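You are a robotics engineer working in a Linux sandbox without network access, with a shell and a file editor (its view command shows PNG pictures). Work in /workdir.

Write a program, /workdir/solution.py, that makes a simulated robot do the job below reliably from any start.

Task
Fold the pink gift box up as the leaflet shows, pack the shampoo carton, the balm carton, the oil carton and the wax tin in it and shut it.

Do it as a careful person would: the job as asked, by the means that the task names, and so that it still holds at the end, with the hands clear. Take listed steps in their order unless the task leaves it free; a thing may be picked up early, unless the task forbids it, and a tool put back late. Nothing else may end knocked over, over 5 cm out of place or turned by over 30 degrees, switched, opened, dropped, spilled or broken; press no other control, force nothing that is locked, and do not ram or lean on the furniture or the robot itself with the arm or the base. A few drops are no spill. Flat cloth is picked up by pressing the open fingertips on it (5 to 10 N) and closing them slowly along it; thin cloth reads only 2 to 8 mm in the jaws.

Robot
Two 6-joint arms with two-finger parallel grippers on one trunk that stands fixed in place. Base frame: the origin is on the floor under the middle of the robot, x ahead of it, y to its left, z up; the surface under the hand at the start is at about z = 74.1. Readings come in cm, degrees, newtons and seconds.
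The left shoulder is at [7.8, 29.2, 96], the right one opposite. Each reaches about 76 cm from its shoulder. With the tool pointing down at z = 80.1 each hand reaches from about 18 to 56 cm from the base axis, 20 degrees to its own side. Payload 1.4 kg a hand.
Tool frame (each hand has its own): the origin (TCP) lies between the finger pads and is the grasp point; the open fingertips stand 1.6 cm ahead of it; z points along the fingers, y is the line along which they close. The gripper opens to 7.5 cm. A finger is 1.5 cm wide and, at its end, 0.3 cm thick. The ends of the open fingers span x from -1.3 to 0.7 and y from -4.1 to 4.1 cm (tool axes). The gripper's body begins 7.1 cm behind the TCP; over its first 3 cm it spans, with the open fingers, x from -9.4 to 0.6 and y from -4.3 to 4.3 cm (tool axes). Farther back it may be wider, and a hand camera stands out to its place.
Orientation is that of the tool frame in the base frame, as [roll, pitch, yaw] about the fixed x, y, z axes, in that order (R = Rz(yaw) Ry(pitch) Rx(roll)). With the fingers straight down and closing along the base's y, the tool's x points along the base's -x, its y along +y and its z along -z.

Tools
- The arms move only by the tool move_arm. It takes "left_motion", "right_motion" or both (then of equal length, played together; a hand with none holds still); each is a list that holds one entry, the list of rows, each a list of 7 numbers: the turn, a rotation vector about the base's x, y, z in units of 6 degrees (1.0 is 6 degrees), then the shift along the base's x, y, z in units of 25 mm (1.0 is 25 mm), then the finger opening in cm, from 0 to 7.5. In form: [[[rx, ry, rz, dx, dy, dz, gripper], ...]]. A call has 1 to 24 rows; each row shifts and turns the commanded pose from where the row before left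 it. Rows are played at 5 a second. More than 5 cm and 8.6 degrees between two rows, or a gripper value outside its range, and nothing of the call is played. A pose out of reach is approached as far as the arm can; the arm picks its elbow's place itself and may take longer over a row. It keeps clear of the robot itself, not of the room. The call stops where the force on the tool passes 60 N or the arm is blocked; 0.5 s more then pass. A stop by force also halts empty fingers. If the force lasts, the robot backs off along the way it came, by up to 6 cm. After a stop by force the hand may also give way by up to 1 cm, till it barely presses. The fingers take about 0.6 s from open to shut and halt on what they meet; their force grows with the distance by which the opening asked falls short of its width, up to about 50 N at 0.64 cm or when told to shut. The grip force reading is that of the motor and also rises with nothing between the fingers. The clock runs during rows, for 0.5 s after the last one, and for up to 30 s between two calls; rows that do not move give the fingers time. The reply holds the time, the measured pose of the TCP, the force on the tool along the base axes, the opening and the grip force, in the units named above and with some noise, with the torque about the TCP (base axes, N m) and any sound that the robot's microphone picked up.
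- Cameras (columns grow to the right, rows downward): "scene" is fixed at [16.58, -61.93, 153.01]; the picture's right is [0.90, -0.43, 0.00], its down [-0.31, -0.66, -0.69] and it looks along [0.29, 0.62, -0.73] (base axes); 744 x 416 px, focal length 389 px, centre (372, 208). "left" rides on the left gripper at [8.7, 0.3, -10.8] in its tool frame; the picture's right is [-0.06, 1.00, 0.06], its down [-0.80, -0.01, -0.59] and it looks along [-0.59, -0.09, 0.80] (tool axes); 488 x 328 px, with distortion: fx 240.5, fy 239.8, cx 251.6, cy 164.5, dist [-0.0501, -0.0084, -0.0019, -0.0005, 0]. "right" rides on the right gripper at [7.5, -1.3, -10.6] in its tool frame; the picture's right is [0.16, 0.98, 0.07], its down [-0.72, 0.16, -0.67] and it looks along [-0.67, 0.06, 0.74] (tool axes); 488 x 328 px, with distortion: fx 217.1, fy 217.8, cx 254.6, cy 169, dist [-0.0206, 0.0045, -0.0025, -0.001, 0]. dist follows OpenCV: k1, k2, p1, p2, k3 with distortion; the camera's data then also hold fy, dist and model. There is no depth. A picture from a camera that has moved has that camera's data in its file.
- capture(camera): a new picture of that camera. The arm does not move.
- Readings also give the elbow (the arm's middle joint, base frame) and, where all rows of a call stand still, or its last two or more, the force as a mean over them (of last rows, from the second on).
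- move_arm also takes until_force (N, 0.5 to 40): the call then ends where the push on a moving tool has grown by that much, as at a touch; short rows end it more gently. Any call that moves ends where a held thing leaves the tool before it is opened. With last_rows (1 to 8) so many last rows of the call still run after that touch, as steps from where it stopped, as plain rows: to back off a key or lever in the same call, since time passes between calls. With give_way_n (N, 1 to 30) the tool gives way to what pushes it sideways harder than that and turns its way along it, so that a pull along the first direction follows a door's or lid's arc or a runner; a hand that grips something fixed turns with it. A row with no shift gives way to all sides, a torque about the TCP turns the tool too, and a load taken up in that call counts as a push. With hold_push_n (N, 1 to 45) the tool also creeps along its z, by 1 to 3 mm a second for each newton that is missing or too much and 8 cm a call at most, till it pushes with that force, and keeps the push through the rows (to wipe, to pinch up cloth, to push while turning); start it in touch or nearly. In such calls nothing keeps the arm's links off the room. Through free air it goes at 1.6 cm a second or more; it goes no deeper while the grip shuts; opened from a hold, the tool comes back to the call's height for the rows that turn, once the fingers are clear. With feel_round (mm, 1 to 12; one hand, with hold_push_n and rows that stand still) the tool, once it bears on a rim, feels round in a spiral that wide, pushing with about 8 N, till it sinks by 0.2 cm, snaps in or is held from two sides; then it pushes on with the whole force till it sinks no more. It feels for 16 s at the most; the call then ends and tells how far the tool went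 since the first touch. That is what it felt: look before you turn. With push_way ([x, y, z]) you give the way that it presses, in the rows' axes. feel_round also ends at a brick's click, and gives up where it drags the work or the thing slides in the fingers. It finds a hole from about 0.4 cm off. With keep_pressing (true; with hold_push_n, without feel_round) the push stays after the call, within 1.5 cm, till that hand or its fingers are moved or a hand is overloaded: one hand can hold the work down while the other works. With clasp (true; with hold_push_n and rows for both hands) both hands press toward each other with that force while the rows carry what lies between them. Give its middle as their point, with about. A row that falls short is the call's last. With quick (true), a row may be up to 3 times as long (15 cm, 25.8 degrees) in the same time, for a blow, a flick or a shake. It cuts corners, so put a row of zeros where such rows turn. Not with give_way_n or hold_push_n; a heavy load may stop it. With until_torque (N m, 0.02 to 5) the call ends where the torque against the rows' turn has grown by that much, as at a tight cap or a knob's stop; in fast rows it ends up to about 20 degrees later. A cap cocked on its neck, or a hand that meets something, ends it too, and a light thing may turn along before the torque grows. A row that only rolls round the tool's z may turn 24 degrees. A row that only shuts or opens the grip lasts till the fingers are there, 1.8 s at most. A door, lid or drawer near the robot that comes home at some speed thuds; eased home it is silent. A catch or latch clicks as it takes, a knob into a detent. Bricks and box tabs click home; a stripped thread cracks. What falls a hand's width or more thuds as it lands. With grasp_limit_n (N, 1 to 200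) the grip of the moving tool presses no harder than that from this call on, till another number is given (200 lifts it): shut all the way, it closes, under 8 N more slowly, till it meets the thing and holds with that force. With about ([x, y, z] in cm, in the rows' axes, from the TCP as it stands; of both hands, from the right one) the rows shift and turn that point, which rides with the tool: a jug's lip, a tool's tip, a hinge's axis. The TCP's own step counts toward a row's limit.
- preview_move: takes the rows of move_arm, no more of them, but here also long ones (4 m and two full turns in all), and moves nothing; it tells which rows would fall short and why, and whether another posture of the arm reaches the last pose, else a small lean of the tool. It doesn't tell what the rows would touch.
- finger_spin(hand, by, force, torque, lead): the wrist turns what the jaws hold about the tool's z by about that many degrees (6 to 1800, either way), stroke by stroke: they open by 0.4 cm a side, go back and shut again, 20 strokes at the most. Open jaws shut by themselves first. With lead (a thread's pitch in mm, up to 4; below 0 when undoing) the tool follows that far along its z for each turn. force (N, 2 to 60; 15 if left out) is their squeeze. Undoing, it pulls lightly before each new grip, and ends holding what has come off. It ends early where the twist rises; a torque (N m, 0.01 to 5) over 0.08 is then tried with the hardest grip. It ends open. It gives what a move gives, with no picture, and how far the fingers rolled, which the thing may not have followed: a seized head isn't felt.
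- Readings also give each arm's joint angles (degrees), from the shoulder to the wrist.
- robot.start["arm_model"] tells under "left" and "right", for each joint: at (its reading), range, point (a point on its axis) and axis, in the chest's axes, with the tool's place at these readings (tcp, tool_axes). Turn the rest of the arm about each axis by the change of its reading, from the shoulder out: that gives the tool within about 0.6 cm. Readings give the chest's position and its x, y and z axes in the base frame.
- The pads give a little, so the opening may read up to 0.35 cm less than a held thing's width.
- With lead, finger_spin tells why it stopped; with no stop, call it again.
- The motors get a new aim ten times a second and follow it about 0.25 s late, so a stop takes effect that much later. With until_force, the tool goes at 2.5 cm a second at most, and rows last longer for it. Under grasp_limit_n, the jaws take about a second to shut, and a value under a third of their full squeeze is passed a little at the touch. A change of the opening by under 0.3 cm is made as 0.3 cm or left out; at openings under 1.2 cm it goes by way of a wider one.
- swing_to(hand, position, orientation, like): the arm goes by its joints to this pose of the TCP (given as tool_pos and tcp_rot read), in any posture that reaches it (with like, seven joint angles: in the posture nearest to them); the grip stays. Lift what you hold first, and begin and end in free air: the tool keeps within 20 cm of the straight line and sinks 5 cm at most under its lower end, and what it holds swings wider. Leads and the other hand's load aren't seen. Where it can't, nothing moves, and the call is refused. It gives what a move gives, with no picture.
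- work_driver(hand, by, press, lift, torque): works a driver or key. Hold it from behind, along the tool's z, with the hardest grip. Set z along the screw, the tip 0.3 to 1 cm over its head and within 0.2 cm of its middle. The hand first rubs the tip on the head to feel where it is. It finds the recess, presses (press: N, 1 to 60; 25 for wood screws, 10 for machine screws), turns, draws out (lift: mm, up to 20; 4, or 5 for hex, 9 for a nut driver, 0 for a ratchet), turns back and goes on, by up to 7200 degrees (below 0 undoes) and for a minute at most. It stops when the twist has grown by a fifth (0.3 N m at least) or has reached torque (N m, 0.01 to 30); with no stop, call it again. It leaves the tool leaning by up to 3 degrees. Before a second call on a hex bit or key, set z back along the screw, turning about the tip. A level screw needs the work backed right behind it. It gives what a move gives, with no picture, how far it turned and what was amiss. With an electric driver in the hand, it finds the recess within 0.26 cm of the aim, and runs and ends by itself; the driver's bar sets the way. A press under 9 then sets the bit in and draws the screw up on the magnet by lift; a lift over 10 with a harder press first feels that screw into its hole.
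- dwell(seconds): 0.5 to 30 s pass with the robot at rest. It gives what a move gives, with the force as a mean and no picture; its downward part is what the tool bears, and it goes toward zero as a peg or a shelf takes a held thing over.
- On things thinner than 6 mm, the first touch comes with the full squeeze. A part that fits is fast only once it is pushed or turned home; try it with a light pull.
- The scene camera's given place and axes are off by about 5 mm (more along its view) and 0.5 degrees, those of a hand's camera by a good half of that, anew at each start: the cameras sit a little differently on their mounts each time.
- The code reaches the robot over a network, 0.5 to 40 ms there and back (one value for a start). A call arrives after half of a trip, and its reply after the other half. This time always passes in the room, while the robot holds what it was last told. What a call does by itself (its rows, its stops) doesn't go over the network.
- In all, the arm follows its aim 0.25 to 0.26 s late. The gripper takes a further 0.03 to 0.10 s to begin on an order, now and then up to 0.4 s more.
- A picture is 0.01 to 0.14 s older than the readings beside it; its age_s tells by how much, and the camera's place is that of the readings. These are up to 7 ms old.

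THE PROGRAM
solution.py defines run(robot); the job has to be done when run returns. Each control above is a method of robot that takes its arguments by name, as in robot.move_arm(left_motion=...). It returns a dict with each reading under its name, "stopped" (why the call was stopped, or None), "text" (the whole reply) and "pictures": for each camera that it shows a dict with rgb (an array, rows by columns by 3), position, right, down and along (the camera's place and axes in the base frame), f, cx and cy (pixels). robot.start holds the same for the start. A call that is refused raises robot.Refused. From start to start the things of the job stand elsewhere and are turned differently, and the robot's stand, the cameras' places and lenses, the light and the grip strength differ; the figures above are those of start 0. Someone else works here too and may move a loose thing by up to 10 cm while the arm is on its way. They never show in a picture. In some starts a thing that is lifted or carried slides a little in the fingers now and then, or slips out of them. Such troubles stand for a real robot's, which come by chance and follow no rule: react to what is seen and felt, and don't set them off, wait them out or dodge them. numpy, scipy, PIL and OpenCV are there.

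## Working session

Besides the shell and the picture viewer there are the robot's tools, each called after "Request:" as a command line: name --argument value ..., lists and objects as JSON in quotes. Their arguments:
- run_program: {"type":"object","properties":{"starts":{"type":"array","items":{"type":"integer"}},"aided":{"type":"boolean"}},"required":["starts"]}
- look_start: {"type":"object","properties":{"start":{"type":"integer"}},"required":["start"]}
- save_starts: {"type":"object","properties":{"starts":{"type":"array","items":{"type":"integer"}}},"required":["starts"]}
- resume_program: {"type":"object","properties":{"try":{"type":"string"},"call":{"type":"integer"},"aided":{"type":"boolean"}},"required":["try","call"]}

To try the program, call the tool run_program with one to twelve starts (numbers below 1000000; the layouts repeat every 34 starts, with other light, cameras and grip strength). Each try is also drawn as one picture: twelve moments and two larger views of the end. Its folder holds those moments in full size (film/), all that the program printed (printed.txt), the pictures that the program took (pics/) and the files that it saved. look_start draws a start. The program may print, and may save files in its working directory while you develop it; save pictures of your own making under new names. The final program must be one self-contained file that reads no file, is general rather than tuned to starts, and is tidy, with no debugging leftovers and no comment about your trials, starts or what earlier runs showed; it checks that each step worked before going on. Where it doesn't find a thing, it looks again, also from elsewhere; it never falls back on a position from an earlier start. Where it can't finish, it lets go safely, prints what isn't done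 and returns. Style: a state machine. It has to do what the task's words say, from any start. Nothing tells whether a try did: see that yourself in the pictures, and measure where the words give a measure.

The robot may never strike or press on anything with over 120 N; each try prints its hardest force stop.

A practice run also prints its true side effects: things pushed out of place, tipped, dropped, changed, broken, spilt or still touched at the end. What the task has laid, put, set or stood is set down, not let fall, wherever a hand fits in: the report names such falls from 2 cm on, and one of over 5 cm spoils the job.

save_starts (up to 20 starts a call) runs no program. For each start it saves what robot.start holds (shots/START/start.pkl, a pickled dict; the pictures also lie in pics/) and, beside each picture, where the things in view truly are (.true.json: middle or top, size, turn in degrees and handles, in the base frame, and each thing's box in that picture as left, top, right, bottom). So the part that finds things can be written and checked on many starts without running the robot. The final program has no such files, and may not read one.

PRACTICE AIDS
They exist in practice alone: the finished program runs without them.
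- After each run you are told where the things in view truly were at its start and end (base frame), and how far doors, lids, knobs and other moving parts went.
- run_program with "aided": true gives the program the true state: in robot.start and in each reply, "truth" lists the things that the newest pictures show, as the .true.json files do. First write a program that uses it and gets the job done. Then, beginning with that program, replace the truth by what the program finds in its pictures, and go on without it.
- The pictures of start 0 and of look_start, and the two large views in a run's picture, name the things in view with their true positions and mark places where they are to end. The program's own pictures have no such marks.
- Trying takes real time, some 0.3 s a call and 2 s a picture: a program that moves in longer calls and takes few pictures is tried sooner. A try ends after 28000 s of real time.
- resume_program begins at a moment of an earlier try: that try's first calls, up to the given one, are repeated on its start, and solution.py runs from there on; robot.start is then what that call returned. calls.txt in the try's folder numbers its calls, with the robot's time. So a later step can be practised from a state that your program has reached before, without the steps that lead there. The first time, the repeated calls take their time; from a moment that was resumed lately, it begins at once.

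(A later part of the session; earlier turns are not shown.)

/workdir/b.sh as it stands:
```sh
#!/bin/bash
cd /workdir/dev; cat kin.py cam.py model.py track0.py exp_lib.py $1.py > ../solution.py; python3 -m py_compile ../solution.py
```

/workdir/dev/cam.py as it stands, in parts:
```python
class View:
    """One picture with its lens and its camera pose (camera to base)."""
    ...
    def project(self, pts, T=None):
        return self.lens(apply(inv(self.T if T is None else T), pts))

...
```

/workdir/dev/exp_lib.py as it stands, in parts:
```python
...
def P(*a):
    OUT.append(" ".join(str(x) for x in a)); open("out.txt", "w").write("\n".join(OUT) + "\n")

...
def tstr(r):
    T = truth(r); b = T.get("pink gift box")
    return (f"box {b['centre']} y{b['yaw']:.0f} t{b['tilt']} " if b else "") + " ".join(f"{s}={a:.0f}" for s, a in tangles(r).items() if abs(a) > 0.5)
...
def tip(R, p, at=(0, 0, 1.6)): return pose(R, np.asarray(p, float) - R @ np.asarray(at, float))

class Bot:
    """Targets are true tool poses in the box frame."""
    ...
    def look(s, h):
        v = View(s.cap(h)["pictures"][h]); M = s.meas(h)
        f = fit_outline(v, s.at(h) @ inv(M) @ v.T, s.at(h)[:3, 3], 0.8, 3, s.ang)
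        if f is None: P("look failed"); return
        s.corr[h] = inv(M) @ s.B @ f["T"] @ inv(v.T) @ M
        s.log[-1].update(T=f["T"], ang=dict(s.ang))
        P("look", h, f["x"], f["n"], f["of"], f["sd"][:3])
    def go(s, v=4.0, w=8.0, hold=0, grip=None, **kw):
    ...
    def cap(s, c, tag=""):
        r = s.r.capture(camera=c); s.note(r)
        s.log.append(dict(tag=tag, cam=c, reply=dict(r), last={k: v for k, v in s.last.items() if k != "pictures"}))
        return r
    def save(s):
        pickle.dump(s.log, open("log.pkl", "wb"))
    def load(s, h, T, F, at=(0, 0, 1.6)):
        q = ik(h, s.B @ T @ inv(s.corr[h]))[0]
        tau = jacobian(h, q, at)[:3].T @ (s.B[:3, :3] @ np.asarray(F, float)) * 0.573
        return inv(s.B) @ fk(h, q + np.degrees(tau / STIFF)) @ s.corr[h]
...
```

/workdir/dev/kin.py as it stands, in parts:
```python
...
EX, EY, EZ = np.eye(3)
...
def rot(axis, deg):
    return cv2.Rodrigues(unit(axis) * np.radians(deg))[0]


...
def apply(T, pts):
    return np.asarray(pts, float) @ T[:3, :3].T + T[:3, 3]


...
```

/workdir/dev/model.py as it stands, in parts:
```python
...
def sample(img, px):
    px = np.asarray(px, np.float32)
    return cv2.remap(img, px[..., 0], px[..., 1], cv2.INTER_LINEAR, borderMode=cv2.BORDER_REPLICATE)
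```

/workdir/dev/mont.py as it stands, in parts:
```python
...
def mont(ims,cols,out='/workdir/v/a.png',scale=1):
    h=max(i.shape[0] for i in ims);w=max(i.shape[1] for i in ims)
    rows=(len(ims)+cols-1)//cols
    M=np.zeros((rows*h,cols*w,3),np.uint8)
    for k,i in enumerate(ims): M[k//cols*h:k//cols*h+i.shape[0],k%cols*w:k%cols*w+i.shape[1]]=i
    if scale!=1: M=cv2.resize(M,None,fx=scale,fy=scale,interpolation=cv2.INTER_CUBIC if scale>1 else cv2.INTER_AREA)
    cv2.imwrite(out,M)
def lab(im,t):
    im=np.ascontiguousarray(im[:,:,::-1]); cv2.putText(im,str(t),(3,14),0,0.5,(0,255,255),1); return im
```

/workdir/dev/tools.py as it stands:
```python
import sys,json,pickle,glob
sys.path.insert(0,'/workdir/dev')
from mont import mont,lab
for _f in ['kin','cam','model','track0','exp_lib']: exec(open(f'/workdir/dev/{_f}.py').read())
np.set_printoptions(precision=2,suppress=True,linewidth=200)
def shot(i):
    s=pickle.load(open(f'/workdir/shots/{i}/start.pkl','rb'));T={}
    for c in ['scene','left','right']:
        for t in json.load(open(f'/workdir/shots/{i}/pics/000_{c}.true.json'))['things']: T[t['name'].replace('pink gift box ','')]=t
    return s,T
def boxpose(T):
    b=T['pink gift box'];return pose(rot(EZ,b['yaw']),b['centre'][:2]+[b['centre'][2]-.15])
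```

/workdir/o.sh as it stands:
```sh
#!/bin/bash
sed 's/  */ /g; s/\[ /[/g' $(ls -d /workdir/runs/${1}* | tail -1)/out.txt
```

View /workdir/start0/pics/000_scene.png

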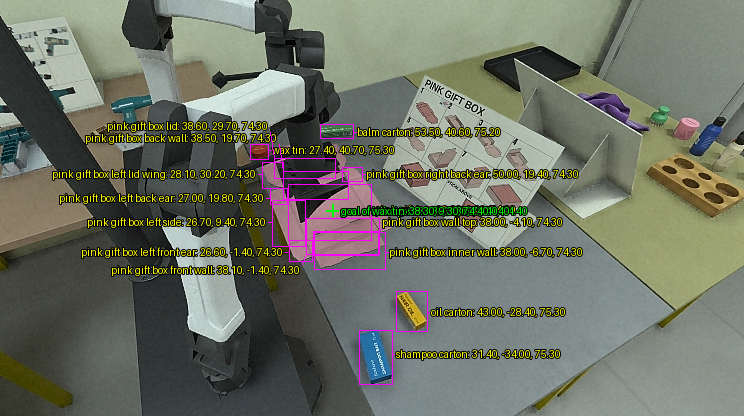

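```bash
cd /workdir; cat dev/mont.py; ls runs/012_start15 runs/012_start15/pics; python3 - <<'E'
exec(open('dev/tools.py').read())
s,T=shot(0)
for k,v in T.items(): print(k,{a:b for a,b in v.items() if a not in('name','box')})
E
```

```text
import sys,pickle,cv2,numpy as np,glob
def mont(ims,cols,out='/workdir/v/a.png',scale=1):
    h=max(i.shape[0] for i in ims);w=max(i.shape[1] for i in ims)
    rows=(len(ims)+cols-1)//cols
    M=np.zeros((rows*h,cols*w,3),np.uint8)
    for k,i in enumerate(ims): M[k//cols*h:k//cols*h+i.shape[0],k%cols*w:k%cols*w+i.shape[1]]=i
    if scale!=1: M=cv2.resize(M,None,fx=scale,fy=scale,interpolation=cv2.INTER_CUBIC if scale>1 else cv2.INTER_AREA)
    cv2.imwrite(out,M)
def lab(im,t):
    im=np.ascontiguousarray(im[:,:,::-1]); cv2.putText(im,str(t),(3,14),0,0.5,(0,255,255),1); return im
runs/012_start15:
calls.txt
film
film.png
log.pkl
out.txt
pics
printed.txt
solution.py

runs/012_start15/pics:
000_left.json
000_left.png
000_right.json
000_right.png
000_scene.json
000_scene.png
001_scene.json
001_scene.png
002_left.json
002_left.png
003_right.json
003_right.png
005_left.json
005_left.png
010_right.json
010_right.png
015_right.json
015_right.png
017_right.json
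017_right.png
019_right.json
019_right.png
022_right.json
022_right.png
024_right.json
024_right.png
026_right.json
026_right.png
028_right.json
028_right.png
031_right.json
031_right.png
033_right.json
033_right.png
035_right.json
035_right.png
037_right.json
037_right.png
039_right.json
039_right.png
042_right.json
042_right.png
044_right.json
044_right.png
046_right.json
046_right.png
048_right.json
048_right.png
050_right.json
050_right.png
053_right.json
053_right.png
055_right.json
055_right.png
057_right.json
057_right.png
059_right.json
059_right.png
061_right.json
061_right.png
064_right.json
064_right.png
066_right.json
066_right.png
068_right.json
068_right.png
070_right.json
070_right.png
073_right.json
073_right.png
075_right.json
075_right.png
077_right.json
077_right.png
079_right.json
079_right.png
081_right.json
081_right.png
084_scene.json
084_scene.png
pink gift box {'centre': [38.3, 9.2, 74.3], 'size': [18.3, 16.3, 0.3], 'yaw': -1.0, 'tilt': 0, 'foot_top_z': [74.1, 74.4]}
shampoo carton {'centre': [31.4, -34.0, 75.3], 'size': [9.6, 4.2, 2.3], 'yaw': 80.0, 'tilt': 0, 'foot_top_z': [74.1, 76.5]}
inside {'top': [38.3, 9.3, 74.4], 'size': [15.6, 12.6], 'yaw': -1.0}
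balm carton {'centre': [53.5, 40.6, 75.2], 'size': [11.1, 3.8, 2.1], 'yaw': -16.0, 'tilt': 0, 'foot_top_z': [74.1, 76.3]}
oil carton {'centre': [43.0, -28.4, 75.3], 'size': [8.2, 2.7, 2.3], 'yaw': -88.0, 'tilt': 0, 'foot_top_z': [74.1, 76.5]}
wax tin {'centre': [27.4, 40.7, 75.3], 'size': [5.2, 5.2, 2.4], 'yaw': -11.0, 'tilt': 0, 'foot_top_z': [74.1, 76.5]}
left front ear {'centre': [26.6, -1.4, 74.3], 'handles': [[27.5, -3.7, 74.3]], 'moves': 'turns', 'axis': [-1.0, 0.02, 0.0], 'pivot': [26.5, 1.6, 74.3], 'now': -0.0, 'shut_open': [90.0, 0.0]}
left back ear {'centre': [27.0, 19.8, 74.3], 'handles': [[28.0, 21.8, 74.3]], 'moves': 'turns', 'axis': [1.0, -0.02, 0.0], 'pivot': [26.8, 17.2, 74.3], 'now': 0.0, 'shut_open': [90.0, 0.0]}
inner wall {'centre': [38.0, -6.7, 74.3], 'handles': [[37.9, -8.2, 74.3]], 'moves': 'turns', 'axis': [-1.0, 0.02, 0.0], 'pivot': [38.0, -4.4, 74.3], 'now': 0.0, 'shut_open': [90.0, 0.0]}
wall top {'centre': [38.0, -4.1, 74.3], 'moves': 'turns', 'axis': [-1.0, 0.02, 0.0], 'pivot': [38.0, -3.7, 74.3], 'now': -0.0, 'shut_open': [90.0, 0.0]}
left side {'centre': [26.7, 9.4, 74.3], 'moves': 'turns', 'axis': [0.02, 1.0, 0.0], 'pivot': [29.1, 9.3, 74.3], 'now': 0.0, 'shut_open': [90.0, 0.0]}
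back wall {'centre': [38.5, 19.7, 74.3], 'moves': 'turns', 'axis': [1.0, -0.02, 0.0], 'pivot': [38.4, 17.3, 74.3], 'now': -0.0, 'shut_open': [90.0, 0.0]}
front wall {'centre': [38.1, -1.4, 74.3], 'moves': 'turns', 'axis': [-1.0, 0.02, 0.0], 'pivot': [38.1, 1.0, 74.3], 'now': -0.0, 'shut_open': [90.0, 0.0]}
left lid wing {'centre': [28.1, 30.2, 74.3], 'handles': [[26.9, 31.3, 74.3]], 'moves': 'turns', 'axis': [0.02, 1.0, 0.0], 'pivot': [29.9, 29.9, 74.3], 'now': 0.0, 'shut_open': [90.0, 0.0]}
lid {'centre': [38.6, 29.7, 74.3], 'moves': 'turns', 'axis': [1.0, -0.02, 0.0], 'pivot': [38.5, 22.0, 74.3], 'now': 0.0, 'shut_open': [90.0, 0.0]}
right back ear {'centre': [50.0, 19.4, 74.3], 'handles': [[49.6, 21.4, 74.3]], 'moves': 'turns', 'axis': [1.0, -0.02, 0.0], 'pivot': [50.0, 16.8, 74.3], 'now': 0.0, 'shut_open': [90.0, 0.0]}
```

```bash
cd /workdir; ./o.sh 012 | head -30; python3 - <<'E'
exec(open('dev/tools.py').read())
fs=sorted(glob.glob('runs/012_start15/pics/*_right.png'))[2:14]
mont([lab(cv2.imread(f)[:,:,::-1],f[-13:]) for f in fs],3)
E
```

```text
look left [0.41 0.36 -0.27 -0.08 0.86 1.23] 271 306 [0.11 0.11 0.1 ]
look right [0.14 0.02 -0.43 -0.7 1.43 -2.1 ] 264 293 [0.12 0.11 0.17]
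look left [-0.06 0.46 0.08 0.53 0.03 1.83] 107 125 [0.17 0.17 0.08]
look right [-0.14 -1.18 0.09 -0.95 2.44 0.51] 105 119 [0.04 0.07 0.11]
 touch [-14.78 -2.93 0.29] [-1.3 0.2 4.6] box [43.2, 0.6, 73.3] y1 t0 
 0 (7, 0, -1) [-13.82 -3.04 0.39] [-8.5 -1.2 0. ] box [43.2, 0.6, 73.3] y1 t0 
 6 (7, 0, 1.5) [-13.77 -3.02 0.72] [-6.6 0.2 -2.2] box [43.2, 0.6, 73.3] y1 t0 side-=3
 6 (7, 0, 1) [-13.58 -2.99 0.81] [-4.5 2.4 -3. ] box [43.2, 0.6, 73.3] y1 t0 side-=5
 6 (7, 0, 1) [-13.42 -3.02 0.94] [-4.5 1.4 -0.5] box [43.2, 0.6, 73.3] y1 t0 side-=7
 6 (7, 0, 1) [-13.37 -2.86 1.03] [-6.9 -0.8 3.2] box [43.2, 0.6, 73.3] y1 t0 side-=1
 6 (6, 0, 0.5) [-13.46 -2.82 1.06] [-7.6 -0.9 0.8] box [43.2, 0.6, 73.3] y1 t0 side-=2
 6 (6, 0, 0.5) [-13.62 -2.9 1.21] [-7.6 -3.4 8.1] box [43.2, 0.6, 73.3] y1 t0 side-=2
 6 (0, 0, 0) [-14.01 -2.64 1.18] [-2.9 -3.1 5.2] box [43.2, 0.6, 73.3] y1 t0 side-=2
 5 (6, 0, 1) [-13.04 -3.56 0.87] [-7.4 -4.6 7.8] box [43.2, 0.6, 73.3] y1 t0 side-=2
 10 (6, 0, 1) [-13.04 -3.55 0.92] [-7.8 -2.6 1.1] box [43.2, 0.6, 73.3] y1 t0 side-=2
 20 (5, 0, 1) [-13.03 -3.53 1.32] [-5.9 -0.2 -3.2] box [43.2, 0.6, 73.3] y1 t0 side-=7
 30 (4, 0, 1) [-10.64 -2.49 3.91] [1.4 -0.7 -1.7] box [43.2, 0.6, 73.3] y1 t0 
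 45 (3, 0, 0) [-10.37 -2.68 4.34] [-1.1 -2.6 0.6] box [43.2, 0.6, 73.3] y1 t0 
 50 (0, 0, 0) [-11.37 -2.96 2.92] [-1.5 -0.1 -0.2] box [43.2, 0.6, 73.3] y1 t0 
 30 (0, 0, 0) [-11.93 -2.88 2.1 ] [1.4 -0.3 0.3] box [43.2, 0.6, 73.3] y1 t0 
 15 (0, 0, 0) [-12.32 -2.91 1.28] [0.2 -0.9 1.9] box [43.2, 0.6, 73.3] y1 t0 
 5 (0, 0, 0) [-12.17 -2.61 1.09] [0.2 -0.5 1.9] box [43.2, 0.6, 73.3] y1 t0 
 40 (0, 0, 0) [-11.86 -3.02 2.22] [-0.9 0. -0.6] box [43.2, 0.6, 73.3] y1 t0 
 70 (0, 0, 0) [-10.33 -2.77 3.58] [-0.4 -0.6 -1.2] box [43.2, 0.6, 73.3] y1 t0 
 100 (0, 0, 0) [-8.61 -2.9 3.65] [-1. -1.3 1. ] box [43.2, 0.6, 73.3] y1 t0 
 80 (0, 0, 0) [-9.81 -3. 3.28] [-0.7 0.3 -0.4] box [43.2, 0.6, 73.3] y1 t0 
 60 (0, 0, 0) [-10.87 -3.02 2.97] [1. -1. 0.4] box [43.2, 0.6, 73.3] y1 t0 
 40 (0, 0, 0) [-11.69 -2.82 2.65] [1.1 1. 1.2] box [43.2, 0.6, 73.3] y1 t0 
 20 (0, 0, 0) [-12.33 -2.92 1.55] [-0.3 -1.9 2. ] box [43.2, 0.6, 73.3] y1 t0 
 90 (0, 0, 0) [-9.2 -2.86 3.71] [-0.8 -1.2 -0.9] box [43.2, 0.6, 73.3] y1 t0 
```

View /workdir/v/a.png

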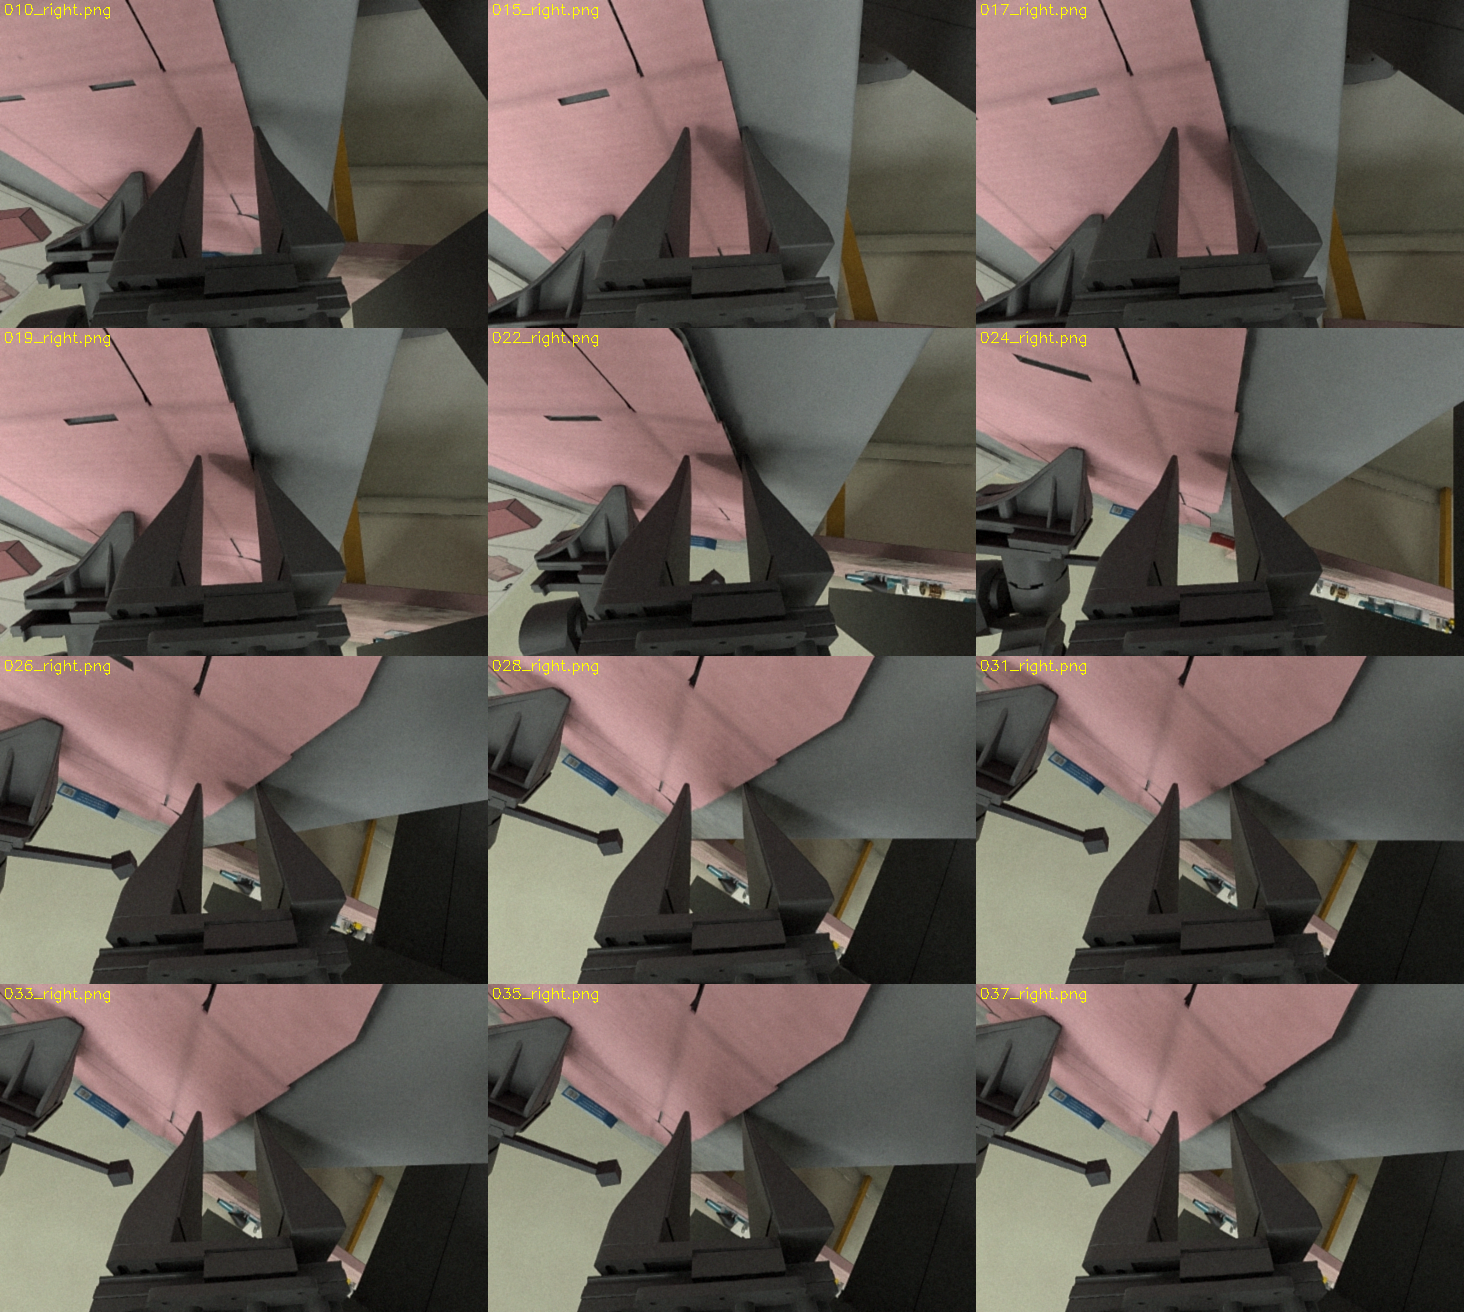

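```bash
cd /workdir; python3 - <<'E'
exec(open('dev/tools.py').read())
ims=[]
for i in range(34):
    s,T=shot(i); v=View(s['pictures']['scene']); B=boxpose(T); z=B[2,3]
    k=1.8
    X,Y=np.meshgrid(np.arange(90,10,-1/k),np.arange(62,-62,-1/k),indexing='ij')
    im=sample(v.rgb,v.project(np.stack([X,Y,X*0+z],-1)))
    im=lab(im,i)
    for x in (20,40,60): cv2.line(im,(0,int((90-x)*k)),(6,int((90-x)*k)),(0,255,0),1)
    ims.append(im)
mont(ims,6)
E
```

```text
(no output)
```

View /workdir/v/a.png

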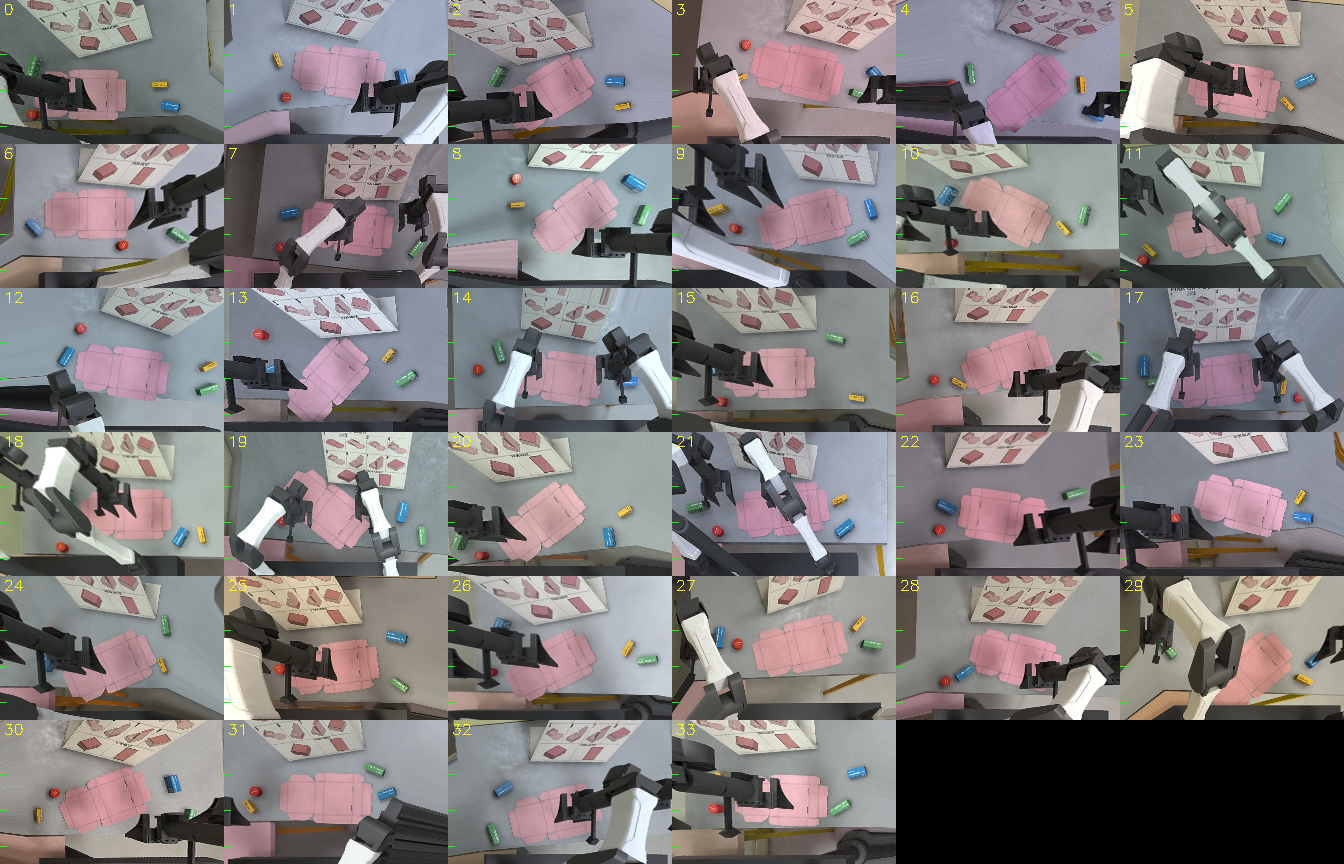

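```bash
cd /workdir; cat > dev/e6.py <<'E'
def main(robot):
    b = Bot(robot)
    b.look("left"); b.look("right"); b.quiet = True
    Z = rot(EZ, 90) @ D
    def st(tag):
        g = b.last["right_grip_width"]
        P("  ", tag, apply(b.at("right"), (0, g / 2, 1.6)), apply(b.at("right"), (0, -g / 2, 1.6)), np.array(b.last["right_ft_force"]).round(1), g, b.last["right_gripper_force"], tstr(b.last))
    def ori(beta): return rot(EY, -beta) @ Z
    y = 0
    out, inn = (0, 3.75, 1.6), (0, -3.75, 1.6)
    b.go(right=tip(ori(8), (-15, y, 4), out), grip=7.5, hold=1)
    b.look("right")
    b.go(right=tip(ori(8), (-15, y, 0.7), out), v=1)
    b.go(right=tip(ori(8), (-15, y, -0.6), out), v=0.5); st("touch")
    z0 = apply(b.at("right"), out)[2]
    b.go(right=tip(ori(8), (-12.8, y, -0.5), out), v=0.5); st("push")
    x0 = apply(b.at("right"), out)[0]
    b.cap("right")
    d, L = 2.76, 4.74
    def step(th, g=None, N=20, **kw):
        t = np.radians(th); w = np.sqrt(d * d + L * L + 2 * d * L * np.cos(t)); phi = np.degrees(np.arctan2(L * np.sin(t), d + L * np.cos(t)))
        at = (0, -w / 2, 1.6)
        b.go(right=b.load("right", tip(ori(4 - phi), (x0 + 7.5, y, z0 + 0.3), at), (0, 0, -N), at), v=1, w=4, grip=g, **kw); st(f"th {th}")
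    step(0)
    step(0, 0, hold=4, grasp_limit_n=12); b.cap("right")
    for th in (8, 16, 24, 32, 40, 50):
        step(th); b.cap("right")
    step(50, 7.5, hold=4); b.cap("right")
    b.go(right=tip(ori(0), (x0 + 5, y, 3), inn), v=1); st("off"); b.cap("right")
    robot.dwell(seconds=20); P(tstr(b.cap("scene")))
    b.save()
E
./b.sh e6
```

```text
(no output)
```

Request:
run_program --starts '[15]' --aided true

```text
start 15: the program ran to its end; ended at 3 s after 5 calls; force stops 0; side effects: none; picture: runs/013_start15/film.png
truly, at the start (base frame, cm): pink gift box middle [43.2, 0.6, 73.3], turned 1.0 degrees; shampoo carton middle [47.1, 37.3, 74.3], turned 18.0 degrees; pink gift box inside top [43.2, 0.7, 73.5], turned 1.0 degrees; balm carton middle [61.7, -30.0, 74.3], turned 77.0 degrees; oil carton middle [29.0, -41.9, 74.3], turned 81.0 degrees; wax tin middle [27.2, 32.5, 74.3], turned -140.0 degrees; pink gift box left lid wing middle [32.3, 21.2, 73.3], turned to 0.0 degrees (shut 90.0, open 0.0); pink gift box lid middle [42.9, 21.1, 73.3], turned to 0.0 degrees (shut 90.0, open 0.0); pink gift box left back ear middle [31.5, 10.8, 73.3], turned to 0.0 degrees (shut 90.0, open 0.0); pink gift box back wall middle [43.0, 11.1, 73.3], turned to -0.0 degrees (shut 90.0, open 0.0); pink gift box left front ear middle [31.9, -10.4, 73.3], turned to -0.0 degrees (shut 90.0, open 0.0); pink gift box lid flap middle [42.7, 30.6, 73.3], turned to 0.0 degrees (shut 90.0, open 0.0); pink gift box wall top middle [43.5, -12.6, 73.3], turned to -0.0 degrees (shut 90.0, open 0.0); pink gift box inner wall middle [43.5, -15.3, 73.3], turned to 0.0 degrees (shut 90.0, open 0.0); pink gift box front wall middle [43.4, -10.0, 73.3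], turned to -0.0 degrees (shut 90.0, open 0.0); pink gift box left side middle [31.7, 0.4, 73.3], turned to 0.0 degrees (shut 90.0, open 0.0)
truly, at the end (base frame, cm): pink gift box middle [43.2, 0.6, 73.3], turned 1.0 degrees; shampoo carton middle [47.1, 37.3, 74.3], turned 18.0 degrees; pink gift box inside top [43.2, 0.7, 73.5], turned 1.0 degrees; balm carton middle [61.7, -30.0, 74.3], turned 77.0 degrees; oil carton middle [29.0, -41.9, 74.3], turned 81.0 degrees; wax tin middle [27.2, 32.5, 74.3], turned -140.0 degrees; pink gift box left side middle [31.7, 0.4, 73.3], turned to 0.0 degrees (shut 90.0, open 0.0); pink gift box left front ear middle [31.9, -10.4, 73.3], turned to -0.0 degrees (shut 90.0, open 0.0); pink gift box left back ear middle [31.5, 10.8, 73.3], turned to 0.0 degrees (shut 90.0, open 0.0); pink gift box front wall middle [43.4, -10.0, 73.3], turned to -0.0 degrees (shut 90.0, open 0.0); pink gift box wall top middle [43.5, -12.6, 73.3], turned to -0.0 degrees (shut 90.0, open 0.0); pink gift box back wall middle [43.0, 11.1, 73.3], turned to -0.0 degrees (shut 90.0, open 0.0); pink gift box inner wall middle [43.5, -15.3, 73.3], turned to 0.0 degrees (shut 90.0, open 0.0); pink gift box left lid wing middle [32.3, 21.2, 73.3], turned to 0.0 degrees (shut 90.0, open 0.0); pink gift box lid middle [42.9, 21.1, 73.3], turned to 0.0 degrees (shut 90.0, open 0.0); pink gift box right side middle [54.7, 0.8, 73.3], turned to 0.0 degrees (shut 90.0, open 0.0)
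truly, parts that move: pink gift box left lid wing turns from 90 (shut) to 0 (open) degrees: 0 at the start, 0 to 0 on the way, 0 at the end; pink gift box lid turns from 90 (shut) to 0 (open) degrees: 0 at the start, 0 to 0 on the way, 0 at the end; pink gift box left back ear turns from 90 (shut) to 0 (open) degrees: 0 at the start, 0 to 0 on the way, 0 at the end; pink gift box back wall turns from 90 (shut) to 0 (open) degrees: -0 at the start, -0 to -0 on the way, -0 at the end; pink gift box left front ear turns from 90 (shut) to 0 (open) degrees: -0 at the start, -0 to -0 on the way, -0 at the end; pink gift box lid flap turns from 90 (shut) to 0 (open) degrees: 0 at the start, 0 to 0 on the way, 0 at the end; pink gift box wall top turns from 90 (shut) to 0 (open) degrees: -0 at the start, -0 to -0 on the way, -0 at the end; pink gift box inner wall turns from 90 (shut) to 0 (open) degrees: 0 at the start, 0 to 0 on the way, 0 at the end
```

```bash
cd /workdir; ./o.sh
```

```text
look left [0.42 0.35 -0.26 -0.08 0.87 1.22] 270 306 [0.11 0.11 0.1 ]
look right [0.14 0.02 -0.42 -0.71 1.44 -2.11] 263 294 [0.12 0.12 0.17]
 >> right hand out of reach, approached as far as the arm can: row 12 (row 12: the arm would meet the other arm; short by 1.0 cm and 4.0 degrees)
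aborted
```

```bash
cd /workdir; sed -i 's|    Z = rot(EZ, 90) @ D|    Z = rot(EZ, 90) @ D; b.go(left=tip(D, (-10, 35, 18)))|' dev/e6.py; ./b.sh e6
```

```text
(no output)
```

Request:
run_program --starts '[15]' --aided true

```text
start 15: the program ran to its end; ended at 51 s after 31 calls; force stops 0; side effects: none; picture: runs/014_start15/film.png
truly, at the start (base frame, cm): pink gift box middle [43.2, 0.6, 73.3], turned 1.0 degrees; shampoo carton middle [47.1, 37.3, 74.3], turned 18.0 degrees; pink gift box inside top [43.2, 0.7, 73.5], turned 1.0 degrees; balm carton middle [61.7, -30.0, 74.3], turned 77.0 degrees; oil carton middle [29.0, -41.9, 74.3], turned 81.0 degrees; wax tin middle [27.2, 32.5, 74.3], turned -140.0 degrees; pink gift box left lid wing middle [32.3, 21.2, 73.3], turned to 0.0 degrees (shut 90.0, open 0.0); pink gift box lid middle [42.9, 21.1, 73.3], turned to 0.0 degrees (shut 90.0, open 0.0); pink gift box left back ear middle [31.5, 10.8, 73.3], turned to 0.0 degrees (shut 90.0, open 0.0); pink gift box back wall middle [43.0, 11.1, 73.3], turned to -0.0 degrees (shut 90.0, open 0.0); pink gift box left front ear middle [31.9, -10.4, 73.3], turned to -0.0 degrees (shut 90.0, open 0.0); pink gift box lid flap middle [42.7, 30.6, 73.3], turned to 0.0 degrees (shut 90.0, open 0.0); pink gift box wall top middle [43.5, -12.6, 73.3], turned to -0.0 degrees (shut 90.0, open 0.0); pink gift box inner wall middle [43.5, -15.3, 73.3], turned to 0.0 degrees (shut 90.0, open 0.0); pink gift box front wall middle [43.4, -10.0, 73.3], turned to -0.0 degrees (shut 90.0, open 0.0); pink gift box left side middle [31.7, 0.4, 73.3], turned to 0.0 degrees (shut 90.0, open 0.0)
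truly, at the end (base frame, cm): pink gift box middle [43.3, 0.6, 73.3], turned 1.0 degrees; shampoo carton middle [47.1, 37.3, 74.3], turned 18.0 degrees; pink gift box inside top [43.3, 0.8, 73.5], turned 1.0 degrees; balm carton middle [61.7, -30.0, 74.3], turned 77.0 degrees; oil carton middle [29.0, -41.9, 74.3], turned 81.0 degrees; wax tin middle [27.2, 32.5, 74.3], turned -140.0 degrees; pink gift box left side middle [31.8, 0.4, 73.6], turned to 6.9 degrees (shut 90.0, open 0.0); pink gift box left front ear middle [32.0, -10.4, 73.6], turned to 0.0 degrees (shut 90.0, open 0.0); pink gift box left back ear middle [31.6, 10.8, 73.6], turned to 0.0 degrees (shut 90.0, open 0.0); pink gift box front wall middle [43.5, -9.9, 73.3], turned to 0.1 degrees (shut 90.0, open 0.0); pink gift box back wall middle [43.1, 11.1, 73.3], turned to 0.0 degrees (shut 90.0, open 0.0); pink gift box wall top middle [43.5, -12.6, 73.3], turned to -0.0 degrees (shut 90.0, open 0.0); pink gift box inner wall middle [43.6, -15.3, 73.3], turned to -0.0 degrees (shut 90.0, open 0.0); pink gift box left lid wing middle [32.4, 21.2, 73.3], turned to 0.0 degrees (shut 90.0, open 0.0); pink gift box lid flap middle [42.7, 30.7, 73.3], turned to -0.0 degrees (shut 90.0, open 0.0); pink gift box right side middle [54.8, 0.8, 73.3], turned to 0.0 degrees (shut 90.0, open 0.0)
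truly, parts that move: pink gift box left lid wing turns from 90 (shut) to 0 (open) degrees: 0 at the start, 0 to 0 on the way, 0 at the end; pink gift box lid turns from 90 (shut) to 0 (open) degrees: 0 at the start, 0 to 0 on the way, -0 at the end; pink gift box left back ear turns from 90 (shut) to 0 (open) degrees: 0 at the start, 0 to 0 on the way, 0 at the end; pink gift box back wall turns from 90 (shut) to 0 (open) degrees: -0 at the start, -0 to -0 on the way, 0 at the end; pink gift box left front ear turns from 90 (shut) to 0 (open) degrees: -0 at the start, -0 to -0 on the way, 0 at the end; pink gift box lid flap turns from 90 (shut) to 0 (open) degrees: 0 at the start, 0 to 0 on the way, -0 at the end; pink gift box wall top turns from 90 (shut) to 0 (open) degrees: -0 at the start, -0 to -0 on the way, -0 at the end; pink gift box inner wall turns from 90 (shut) to 0 (open) degrees: 0 at the start, 0 to 0 on the way, -0 at the end
```

```bash
cd /workdir; ./o.sh
```

```text
look left [0.42 0.35 -0.26 -0.08 0.87 1.22] 270 306 [0.11 0.11 0.1 ]
look right [0.14 0.02 -0.42 -0.71 1.44 -2.11] 263 294 [0.12 0.12 0.17]
look right [0.01 -1.08 -0.09 -0.82 2.54 -0. ] 117 121 [0.05 0.03 0.22]
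 touch [-14.85 0.14 -0.12] [-7.44 0.14 0.94] [-1.6 -2.3 3. ] 7.49 0.1 box [43.2, 0.6, 73.3] y1 t0 
 push [-14.07 -0.14 -0.15] [-6.62 -0.12 0.6 ] [-3.1 -2. 2.9] 7.49 0.0 box [43.2, 0.6, 73.3] y1 t0 
 th 0 [-14.79 0.07 -0.57] [-7.37 0.06 -0.44] [3.6 0.4 22.7] 7.42 0.0 box [43.2, 0.6, 73.3] y1 t0 
 th 0 [-14.59 0.04 -0.52] [-7.61 0.05 -0.4 ] [0.5 0.6 21.2] 6.98 12.6 box [43.2, 0.6, 73.3] y1 t0 
 th 8 [-14.37 -0.2 -0.27] [-7.43 -0.22 -0.43] [-0.6 3.2 20.6] 6.94 12.3 box [43.2, 0.6, 73.3] y1 t0 side-=3
 th 16 [-14.2 -0.17 0.35] [-7.34 -0.17 -0.42] [-2. -0.2 18.7] 6.91 9.8 box [43.2, 0.6, 73.3] y1 t0 side-=11
 th 24 [-14.03 -0.2 0.9 ] [-7.51 -0.19 -0.44] [-0.6 0.6 20.1] 6.66 12.2 box [43.2, 0.6, 73.3] y1 t0 side-=19
 th 32 [-13. -0.17 1.14] [-7.79 -0.15 -0.42] [3.2 2.8 18.9] 5.44 0.0 box [43.3, 0.6, 73.3] y1 t0 side-=7
 th 40 [-11.37 -0.2 0.85] [-7.87 -0.18 -0.47] [-0.1 0.5 18.4] 3.74 0.1 box [43.3, 0.6, 73.3] y1 t0 side-=7
 th 50 [-8.05 -0.1 -0.49] [-8.05 -0.1 -0.49] [2.5 -1.1 15.4] 0.0 33.7 box [43.3, 0.6, 73.3] y1 t0 side-=7
 th 50 [-14.16 0.6 3.03] [-7.85 -0.19 -0.55] [-10.6 -10.1 29.5] 7.3 0.0 box [43.3, 0.6, 73.3] y1 t0 side-=7
 off [-16.54 -0.04 2.72] [-9.05 -0.05 2.68] [1.1 0.1 -0.7] 7.49 0.0 box [43.3, 0.6, 73.3] y1 t0 side-=7
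box [43.3, 0.6, 73.3] y1 t0 side-=7
```

```bash
cd /workdir; cat > dev/e7.py <<'E'
def main(robot):
    b = Bot(robot)
    b.look("left"); b.look("right"); b.quiet = True
    Z = rot(EZ, 90) @ D; b.go(left=tip(D, (-10, 35, 18)))
    def st(tag):
        g = b.last["right_grip_width"]
        P("  ", tag, apply(b.at("right"), (0, g / 2, 1.6)), apply(b.at("right"), (0, -g / 2, 1.6)), np.array(b.last["right_ft_force"]).round(0), g, b.last["right_gripper_force"], tstr(b.last))
    def ori(beta): return rot(EY, -beta) @ Z
    y = 0
    out, inn = (0, 3.75, 1.6), (0, -3.75, 1.6)
    b.go(right=tip(ori(8), (-15, y, 4), out), grip=7.5, hold=1)
    b.look("right")
    b.go(right=tip(ori(8), (-15, y, 0.7), out), v=1)
    b.go(right=tip(ori(8), (-15, y, -0.6), out), v=0.5); st("touch")
    z0 = apply(b.at("right"), out)[2]
    b.go(right=tip(ori(8), (-12.8, y, -0.5), out), v=0.5); st("push")
    x0 = apply(b.at("right"), out)[0]
    d, L = 2.76, 4.74
    def T(phi, w, N=20):
        at = (0, -w / 2, 1.6)
        return b.load("right", tip(ori(4 - phi), (x0 + 7.5, y, z0 + 0.3), at), (0, 0, -N), at)
    def width(th, phi): return d * np.cos(np.radians(phi)) + L * np.cos(np.radians(th - phi))
    b.go(right=T(0, 7.5), v=1)
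    for th, phi in ((24, 16), (45, 22), (70, 20), (90, 15)):
        r = b.ang["side-"]
        b.go(right=T(0, width(r, 0)), grip=width(r, 0) - 1, hold=2, grasp_limit_n=14); st("pinch")
        b.go(right=T(phi, width(th, phi)), grip=width(th, phi) - 1, w=5); st(f"tilt {th}"); b.cap("right")
        w = min(7.5, width(th - 15, phi) + 1)
        b.go(right=T(phi, w), grip=w, v=0.5, hold=2); st("open")
        b.go(right=T(0, w), w=5); st("back")
    for phi in (10, 15, 20, 25, 35):
        w = width(90 + phi, phi) + 0.15
        b.go(right=T(phi, 6), grip=6)
        b.go(right=T(phi, w), grip=w - 0.5, v=0.3, hold=2); st(f"over {phi}"); b.cap("right")
        b.go(right=T(phi, 6), grip=6, v=0.3, hold=2); st("open")
    b.go(right=tip(ori(0), (x0 + 5, y, 1)), v=1)
    b.go(right=tip(ori(0), (x0 + 5, y, 7)), v=1); st("off"); b.cap("right")
    robot.dwell(seconds=20); P(tstr(b.cap("scene")))
    b.save()
E
./b.sh e7
```

```text
(no output)
```

Request:
run_program --starts '[15]' --aided true

```text
start 15: the program ran to its end; ended at 63 s after 48 calls; force stops 1, the hardest at 111 N; side effects: care box is still touched; picture: runs/015_start15/film.png
truly, at the start (base frame, cm): pink gift box middle [43.2, 0.6, 73.3], turned 1.0 degrees; shampoo carton middle [47.1, 37.3, 74.3], turned 18.0 degrees; pink gift box inside top [43.2, 0.7, 73.5], turned 1.0 degrees; balm carton middle [61.7, -30.0, 74.3], turned 77.0 degrees; oil carton middle [29.0, -41.9, 74.3], turned 81.0 degrees; wax tin middle [27.2, 32.5, 74.3], turned -140.0 degrees; pink gift box left lid wing middle [32.3, 21.2, 73.3], turned to 0.0 degrees (shut 90.0, open 0.0); pink gift box lid middle [42.9, 21.1, 73.3], turned to 0.0 degrees (shut 90.0, open 0.0); pink gift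 box left back ear middle [31.5, 10.8, 73.3], turned to 0.0 degrees (shut 90.0, open 0.0); pink gift box back wall middle [43.0, 11.1, 73.3], turned to -0.0 degrees (shut 90.0, open 0.0); pink gift box left front ear middle [31.9, -10.4, 73.3], turned to -0.0 degrees (shut 90.0, open 0.0); pink gift box lid flap middle [42.7, 30.6, 73.3], turned to 0.0 degrees (shut 90.0, open 0.0); pink gift box wall top middle [43.5, -12.6, 73.3], turned to -0.0 degrees (shut 90.0, open 0.0); pink gift box inner wall middle [43.5, -15.3, 73.3], turned to 0.0 degrees (shut 90.0, open 0.0); pink gift box front wall middle [43.4, -10.0, 73.3], turned to -0.0 degrees (shut 90.0, open 0.0); pink gift box left side middle [31.7, 0.4, 73.3], turned to 0.0 degrees (shut 90.0, open 0.0)
truly, at the end (base frame, cm): pink gift box middle [43.3, 0.6, 73.3], turned 1.0 degrees; shampoo carton middle [47.1, 37.3, 74.3], turned 18.0 degrees; pink gift box inside top [43.3, 0.7, 73.5], turned 1.0 degrees; balm carton middle [61.7, -30.0, 74.3], turned 77.0 degrees; oil carton middle [29.0, -41.9, 74.3], turned 81.0 degrees; wax tin middle [27.2, 32.5, 74.3], turned -140.0 degrees; pink gift box left side middle [31.8, 0.3, 73.7], turned to 10.1 degrees (shut 90.0, open 0.0); pink gift box left back ear middle [31.7, 10.8, 73.7], turned to 0.0 degrees (shut 90.0, open 0.0); pink gift box left front ear middle [32.1, -10.4, 73.7], turned to 0.0 degrees (shut 90.0, open 0.0); pink gift box back wall middle [43.1, 11.1, 73.3], turned to 0.0 degrees (shut 90.0, open 0.0); pink gift box front wall middle [43.5, -10.0, 73.3], turned to 0.0 degrees (shut 90.0, open 0.0); pink gift box wall top middle [43.6, -12.7, 73.3], turned to -0.0 degrees (shut 90.0, open 0.0); pink gift box inner wall middle [43.6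, -15.3, 73.3], turned to -0.0 degrees (shut 90.0, open 0.0); pink gift box right side middle [54.8, 0.8, 73.3], turned to 0.0 degrees (shut 90.0, open 0.0); pink gift box left lid wing middle [32.4, 21.2, 73.3], turned to 0.0 degrees (shut 90.0, open 0.0); pink gift box lid middle [42.9, 21.1, 73.3], turned to -0.0 degrees (shut 90.0, open 0.0)
truly, parts that move: pink gift box left lid wing turns from 90 (shut) to 0 (open) degrees: 0 at the start, 0 to 0 on the way, 0 at the end; pink gift box lid turns from 90 (shut) to 0 (open) degrees: 0 at the start, 0 to 0 on the way, -0 at the end; pink gift box left back ear turns from 90 (shut) to 0 (open) degrees: 0 at the start, 0 to 0 on the way, 0 at the end; pink gift box back wall turns from 90 (shut) to 0 (open) degrees: -0 at the start, -0 to -0 on the way, 0 at the end; pink gift box left front ear turns from 90 (shut) to 0 (open) degrees: -0 at the start, -0 to -0 on the way, 0 at the end; pink gift box lid flap turns from 90 (shut) to 0 (open) degrees: 0 at the start, 0 to 0 on the way, 0 at the end; pink gift box wall top turns from 90 (shut) to 0 (open) degrees: -0 at the start, -0 to -0 on the way, -0 at the end; pink gift box inner wall turns from 90 (shut) to 0 (open) degrees: 0 at the start, 0 to 0 on the way, -0 at the end
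```

```bash
cd /workdir; ./o.sh
```

```text
look left [0.42 0.35 -0.26 -0.08 0.87 1.22] 270 306 [0.11 0.11 0.1 ]
look right [0.14 0.02 -0.43 -0.7 1.43 -2.1 ] 260 294 [0.12 0.12 0.17]
look right [-0.03 -0.92 -0.22 -0.71 2.38 -0.06] 108 113 [0.06 0.15 0.25]
 touch [-14.77 0.13 -0.22] [-7.36 0.11 0.82] [0. 1. 2.] 7.49 0.1 box [43.2, 0.6, 73.3] y1 t0 
 push [-13.94 -0.1 -0.27] [-6.49 -0.09 0.52] [-1. -0. 2.] 7.49 0.0 box [43.2, 0.6, 73.3] y1 t0 
 pinch [-14.58 0.07 -0.67] [-7.67 0.09 -0.51] [-0. 1. 20.] 6.91 12.5 box [43.2, 0.6, 73.3] y1 t0 
 tilt 24 [-14.01 -0.19 0.93] [-7.49 -0.14 -0.56] [-0. 0. 20.] 6.69 10.5 box [43.2, 0.6, 73.3] y1 t0 side-=22
 open [-14.74 -0.18 1.2 ] [-7.49 -0.15 -0.57] [-0. 0. 21.] 7.46 0.1 box [43.2, 0.6, 73.3] y1 t0 side-=4
 back [-15.16 -0.18 -0.73] [-7.68 -0.2 -0.59] [4. 4. 21.] 7.49 0.0 box [43.2, 0.6, 73.3] y1 t0 side-=4
 pinch [-14.46 -0.08 -0.69] [-7.9 -0.07 -0.53] [1. 0. 20.] 6.56 7.5 box [43.2, 0.6, 73.3] y1 t0 side-=4
 tilt 45 [-13.58 -0.26 1.41] [-8.07 -0.23 -0.61] [-1. -0. 18.] 5.86 0.1 box [43.3, 0.6, 73.3] y1 t0 side-=9
 open [-14.96 -0.26 2.07] [-8.07 -0.24 -0.6 ] [1. 2. 20.] 7.39 0.1 box [43.3, 0.6, 73.3] y1 t0 side-=9
 back [-15.67 -0.18 -0.58] [-8.21 -0.22 -0.6 ] [-0. 4. 21.] 7.46 0.0 box [43.3, 0.6, 73.3] y1 t0 side-=9
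 pinch [-14.78 -0.15 -0.68] [-8.22 -0.18 -0.56] [-1. 2. 21.] 6.56 0.0 box [43.3, 0.6, 73.3] y1 t0 side-=9
 tilt 70 [-13.68 -0.34 1.28] [-8.07 -0.28 -0.6 ] [-4. -1. 20.] 5.92 10.1 box [43.3, 0.6, 73.3] y1 t0 side-=29
 open [-15.11 -0.28 1.86] [-8.11 -0.25 -0.6 ] [0. 1. 21.] 7.42 0.1 box [43.3, 0.6, 73.3] y1 t0 side-=9
 back [-15.74 -0.19 -0.57] [-8.28 -0.23 -0.61] [-2. 2. 23.] 7.46 0.0 box [43.3, 0.6, 73.3] y1 t0 side-=9
 pinch [-14.71 -0.08 -0.62] [-8.15 -0.1 -0.49] [-1. 0. 22.] 6.56 0.1 box [43.3, 0.6, 73.3] y1 t0 side-=9
 tilt 90 [-13.78 -0.36 0.97] [-8.03 -0.31 -0.59] [-4. -0. 21.] 5.95 12.3 box [43.3, 0.6, 73.3] y1 t0 side-=24
 open [-13.87 -0.26 0.92] [-8.14 -0.22 -0.56] [-1. 2. 21.] 5.92 11.1 box [43.3, 0.6, 73.3] y1 t0 side-=23
 back [-14.38 -0.27 -0.58] [-8.33 -0.28 -0.6 ] [0. 3. 20.] 6.05 16.8 box [43.3, 0.6, 73.3] y1 t0 side-=3
 over 10 [-13.86 -0.33 0.63] [-8.03 -0.31 -0.57] [-3. 2. 23.] 5.95 11.7 box [43.3, 0.6, 73.3] y1 t0 side-=19
 open [-14.04 -0.21 0.48] [-8.18 -0.19 -0.55] [-1. 2. 22.] 5.95 12.7 box [43.3, 0.6, 73.3] y1 t0 side-=17
 over 15 [-13.66 -0.43 1.03] [-8.11 -0.41 -0.61] [-4. 0. 22.] 5.79 11.3 box [43.3, 0.6, 73.3] y1 t0 side-=26
 open [-14.11 -0.25 1.02] [-8.27 -0.24 -0.57] [-0. 2. 20.] 6.05 0.0 box [43.3, 0.6, 73.3] y1 t0 side-=10
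 over 20 [-10.47 -0.36 0.19] [-8.22 -0.37 -0.58] [0. 1. 22.] 2.37 0.1 box [43.3, 0.6, 73.3] y1 t0 side-=10
 open [-13.82 -0.27 1.45] [-8.3 -0.33 -0.58] [0. 1. 21.] 5.89 0.0 box [43.3, 0.6, 73.3] y1 t0 side-=10
 over 25 [-10.21 -0.39 0.24] [-8.26 -0.42 -0.64] [-4. -2. 20.] 2.14 0.1 box [43.3, 0.6, 73.3] y1 t0 side-=10
 open [-13.69 -0.27 1.9 ] [-8.34 -0.37 -0.65] [-1. -0. 19.] 5.92 0.1 box [43.3, 0.6, 73.3] y1 t0 side-=10
UNREACHABLE right [43.22 94.3 16.29 88.85 70.74 -55.56]
 >> stops so far: 1, the hardest at 111 N
 >> stopped in row 1 (right hand): the force on the tool passed its limit at 111 N (the readings are from after the stop); the commanded pose is now the measured one
aborted
```

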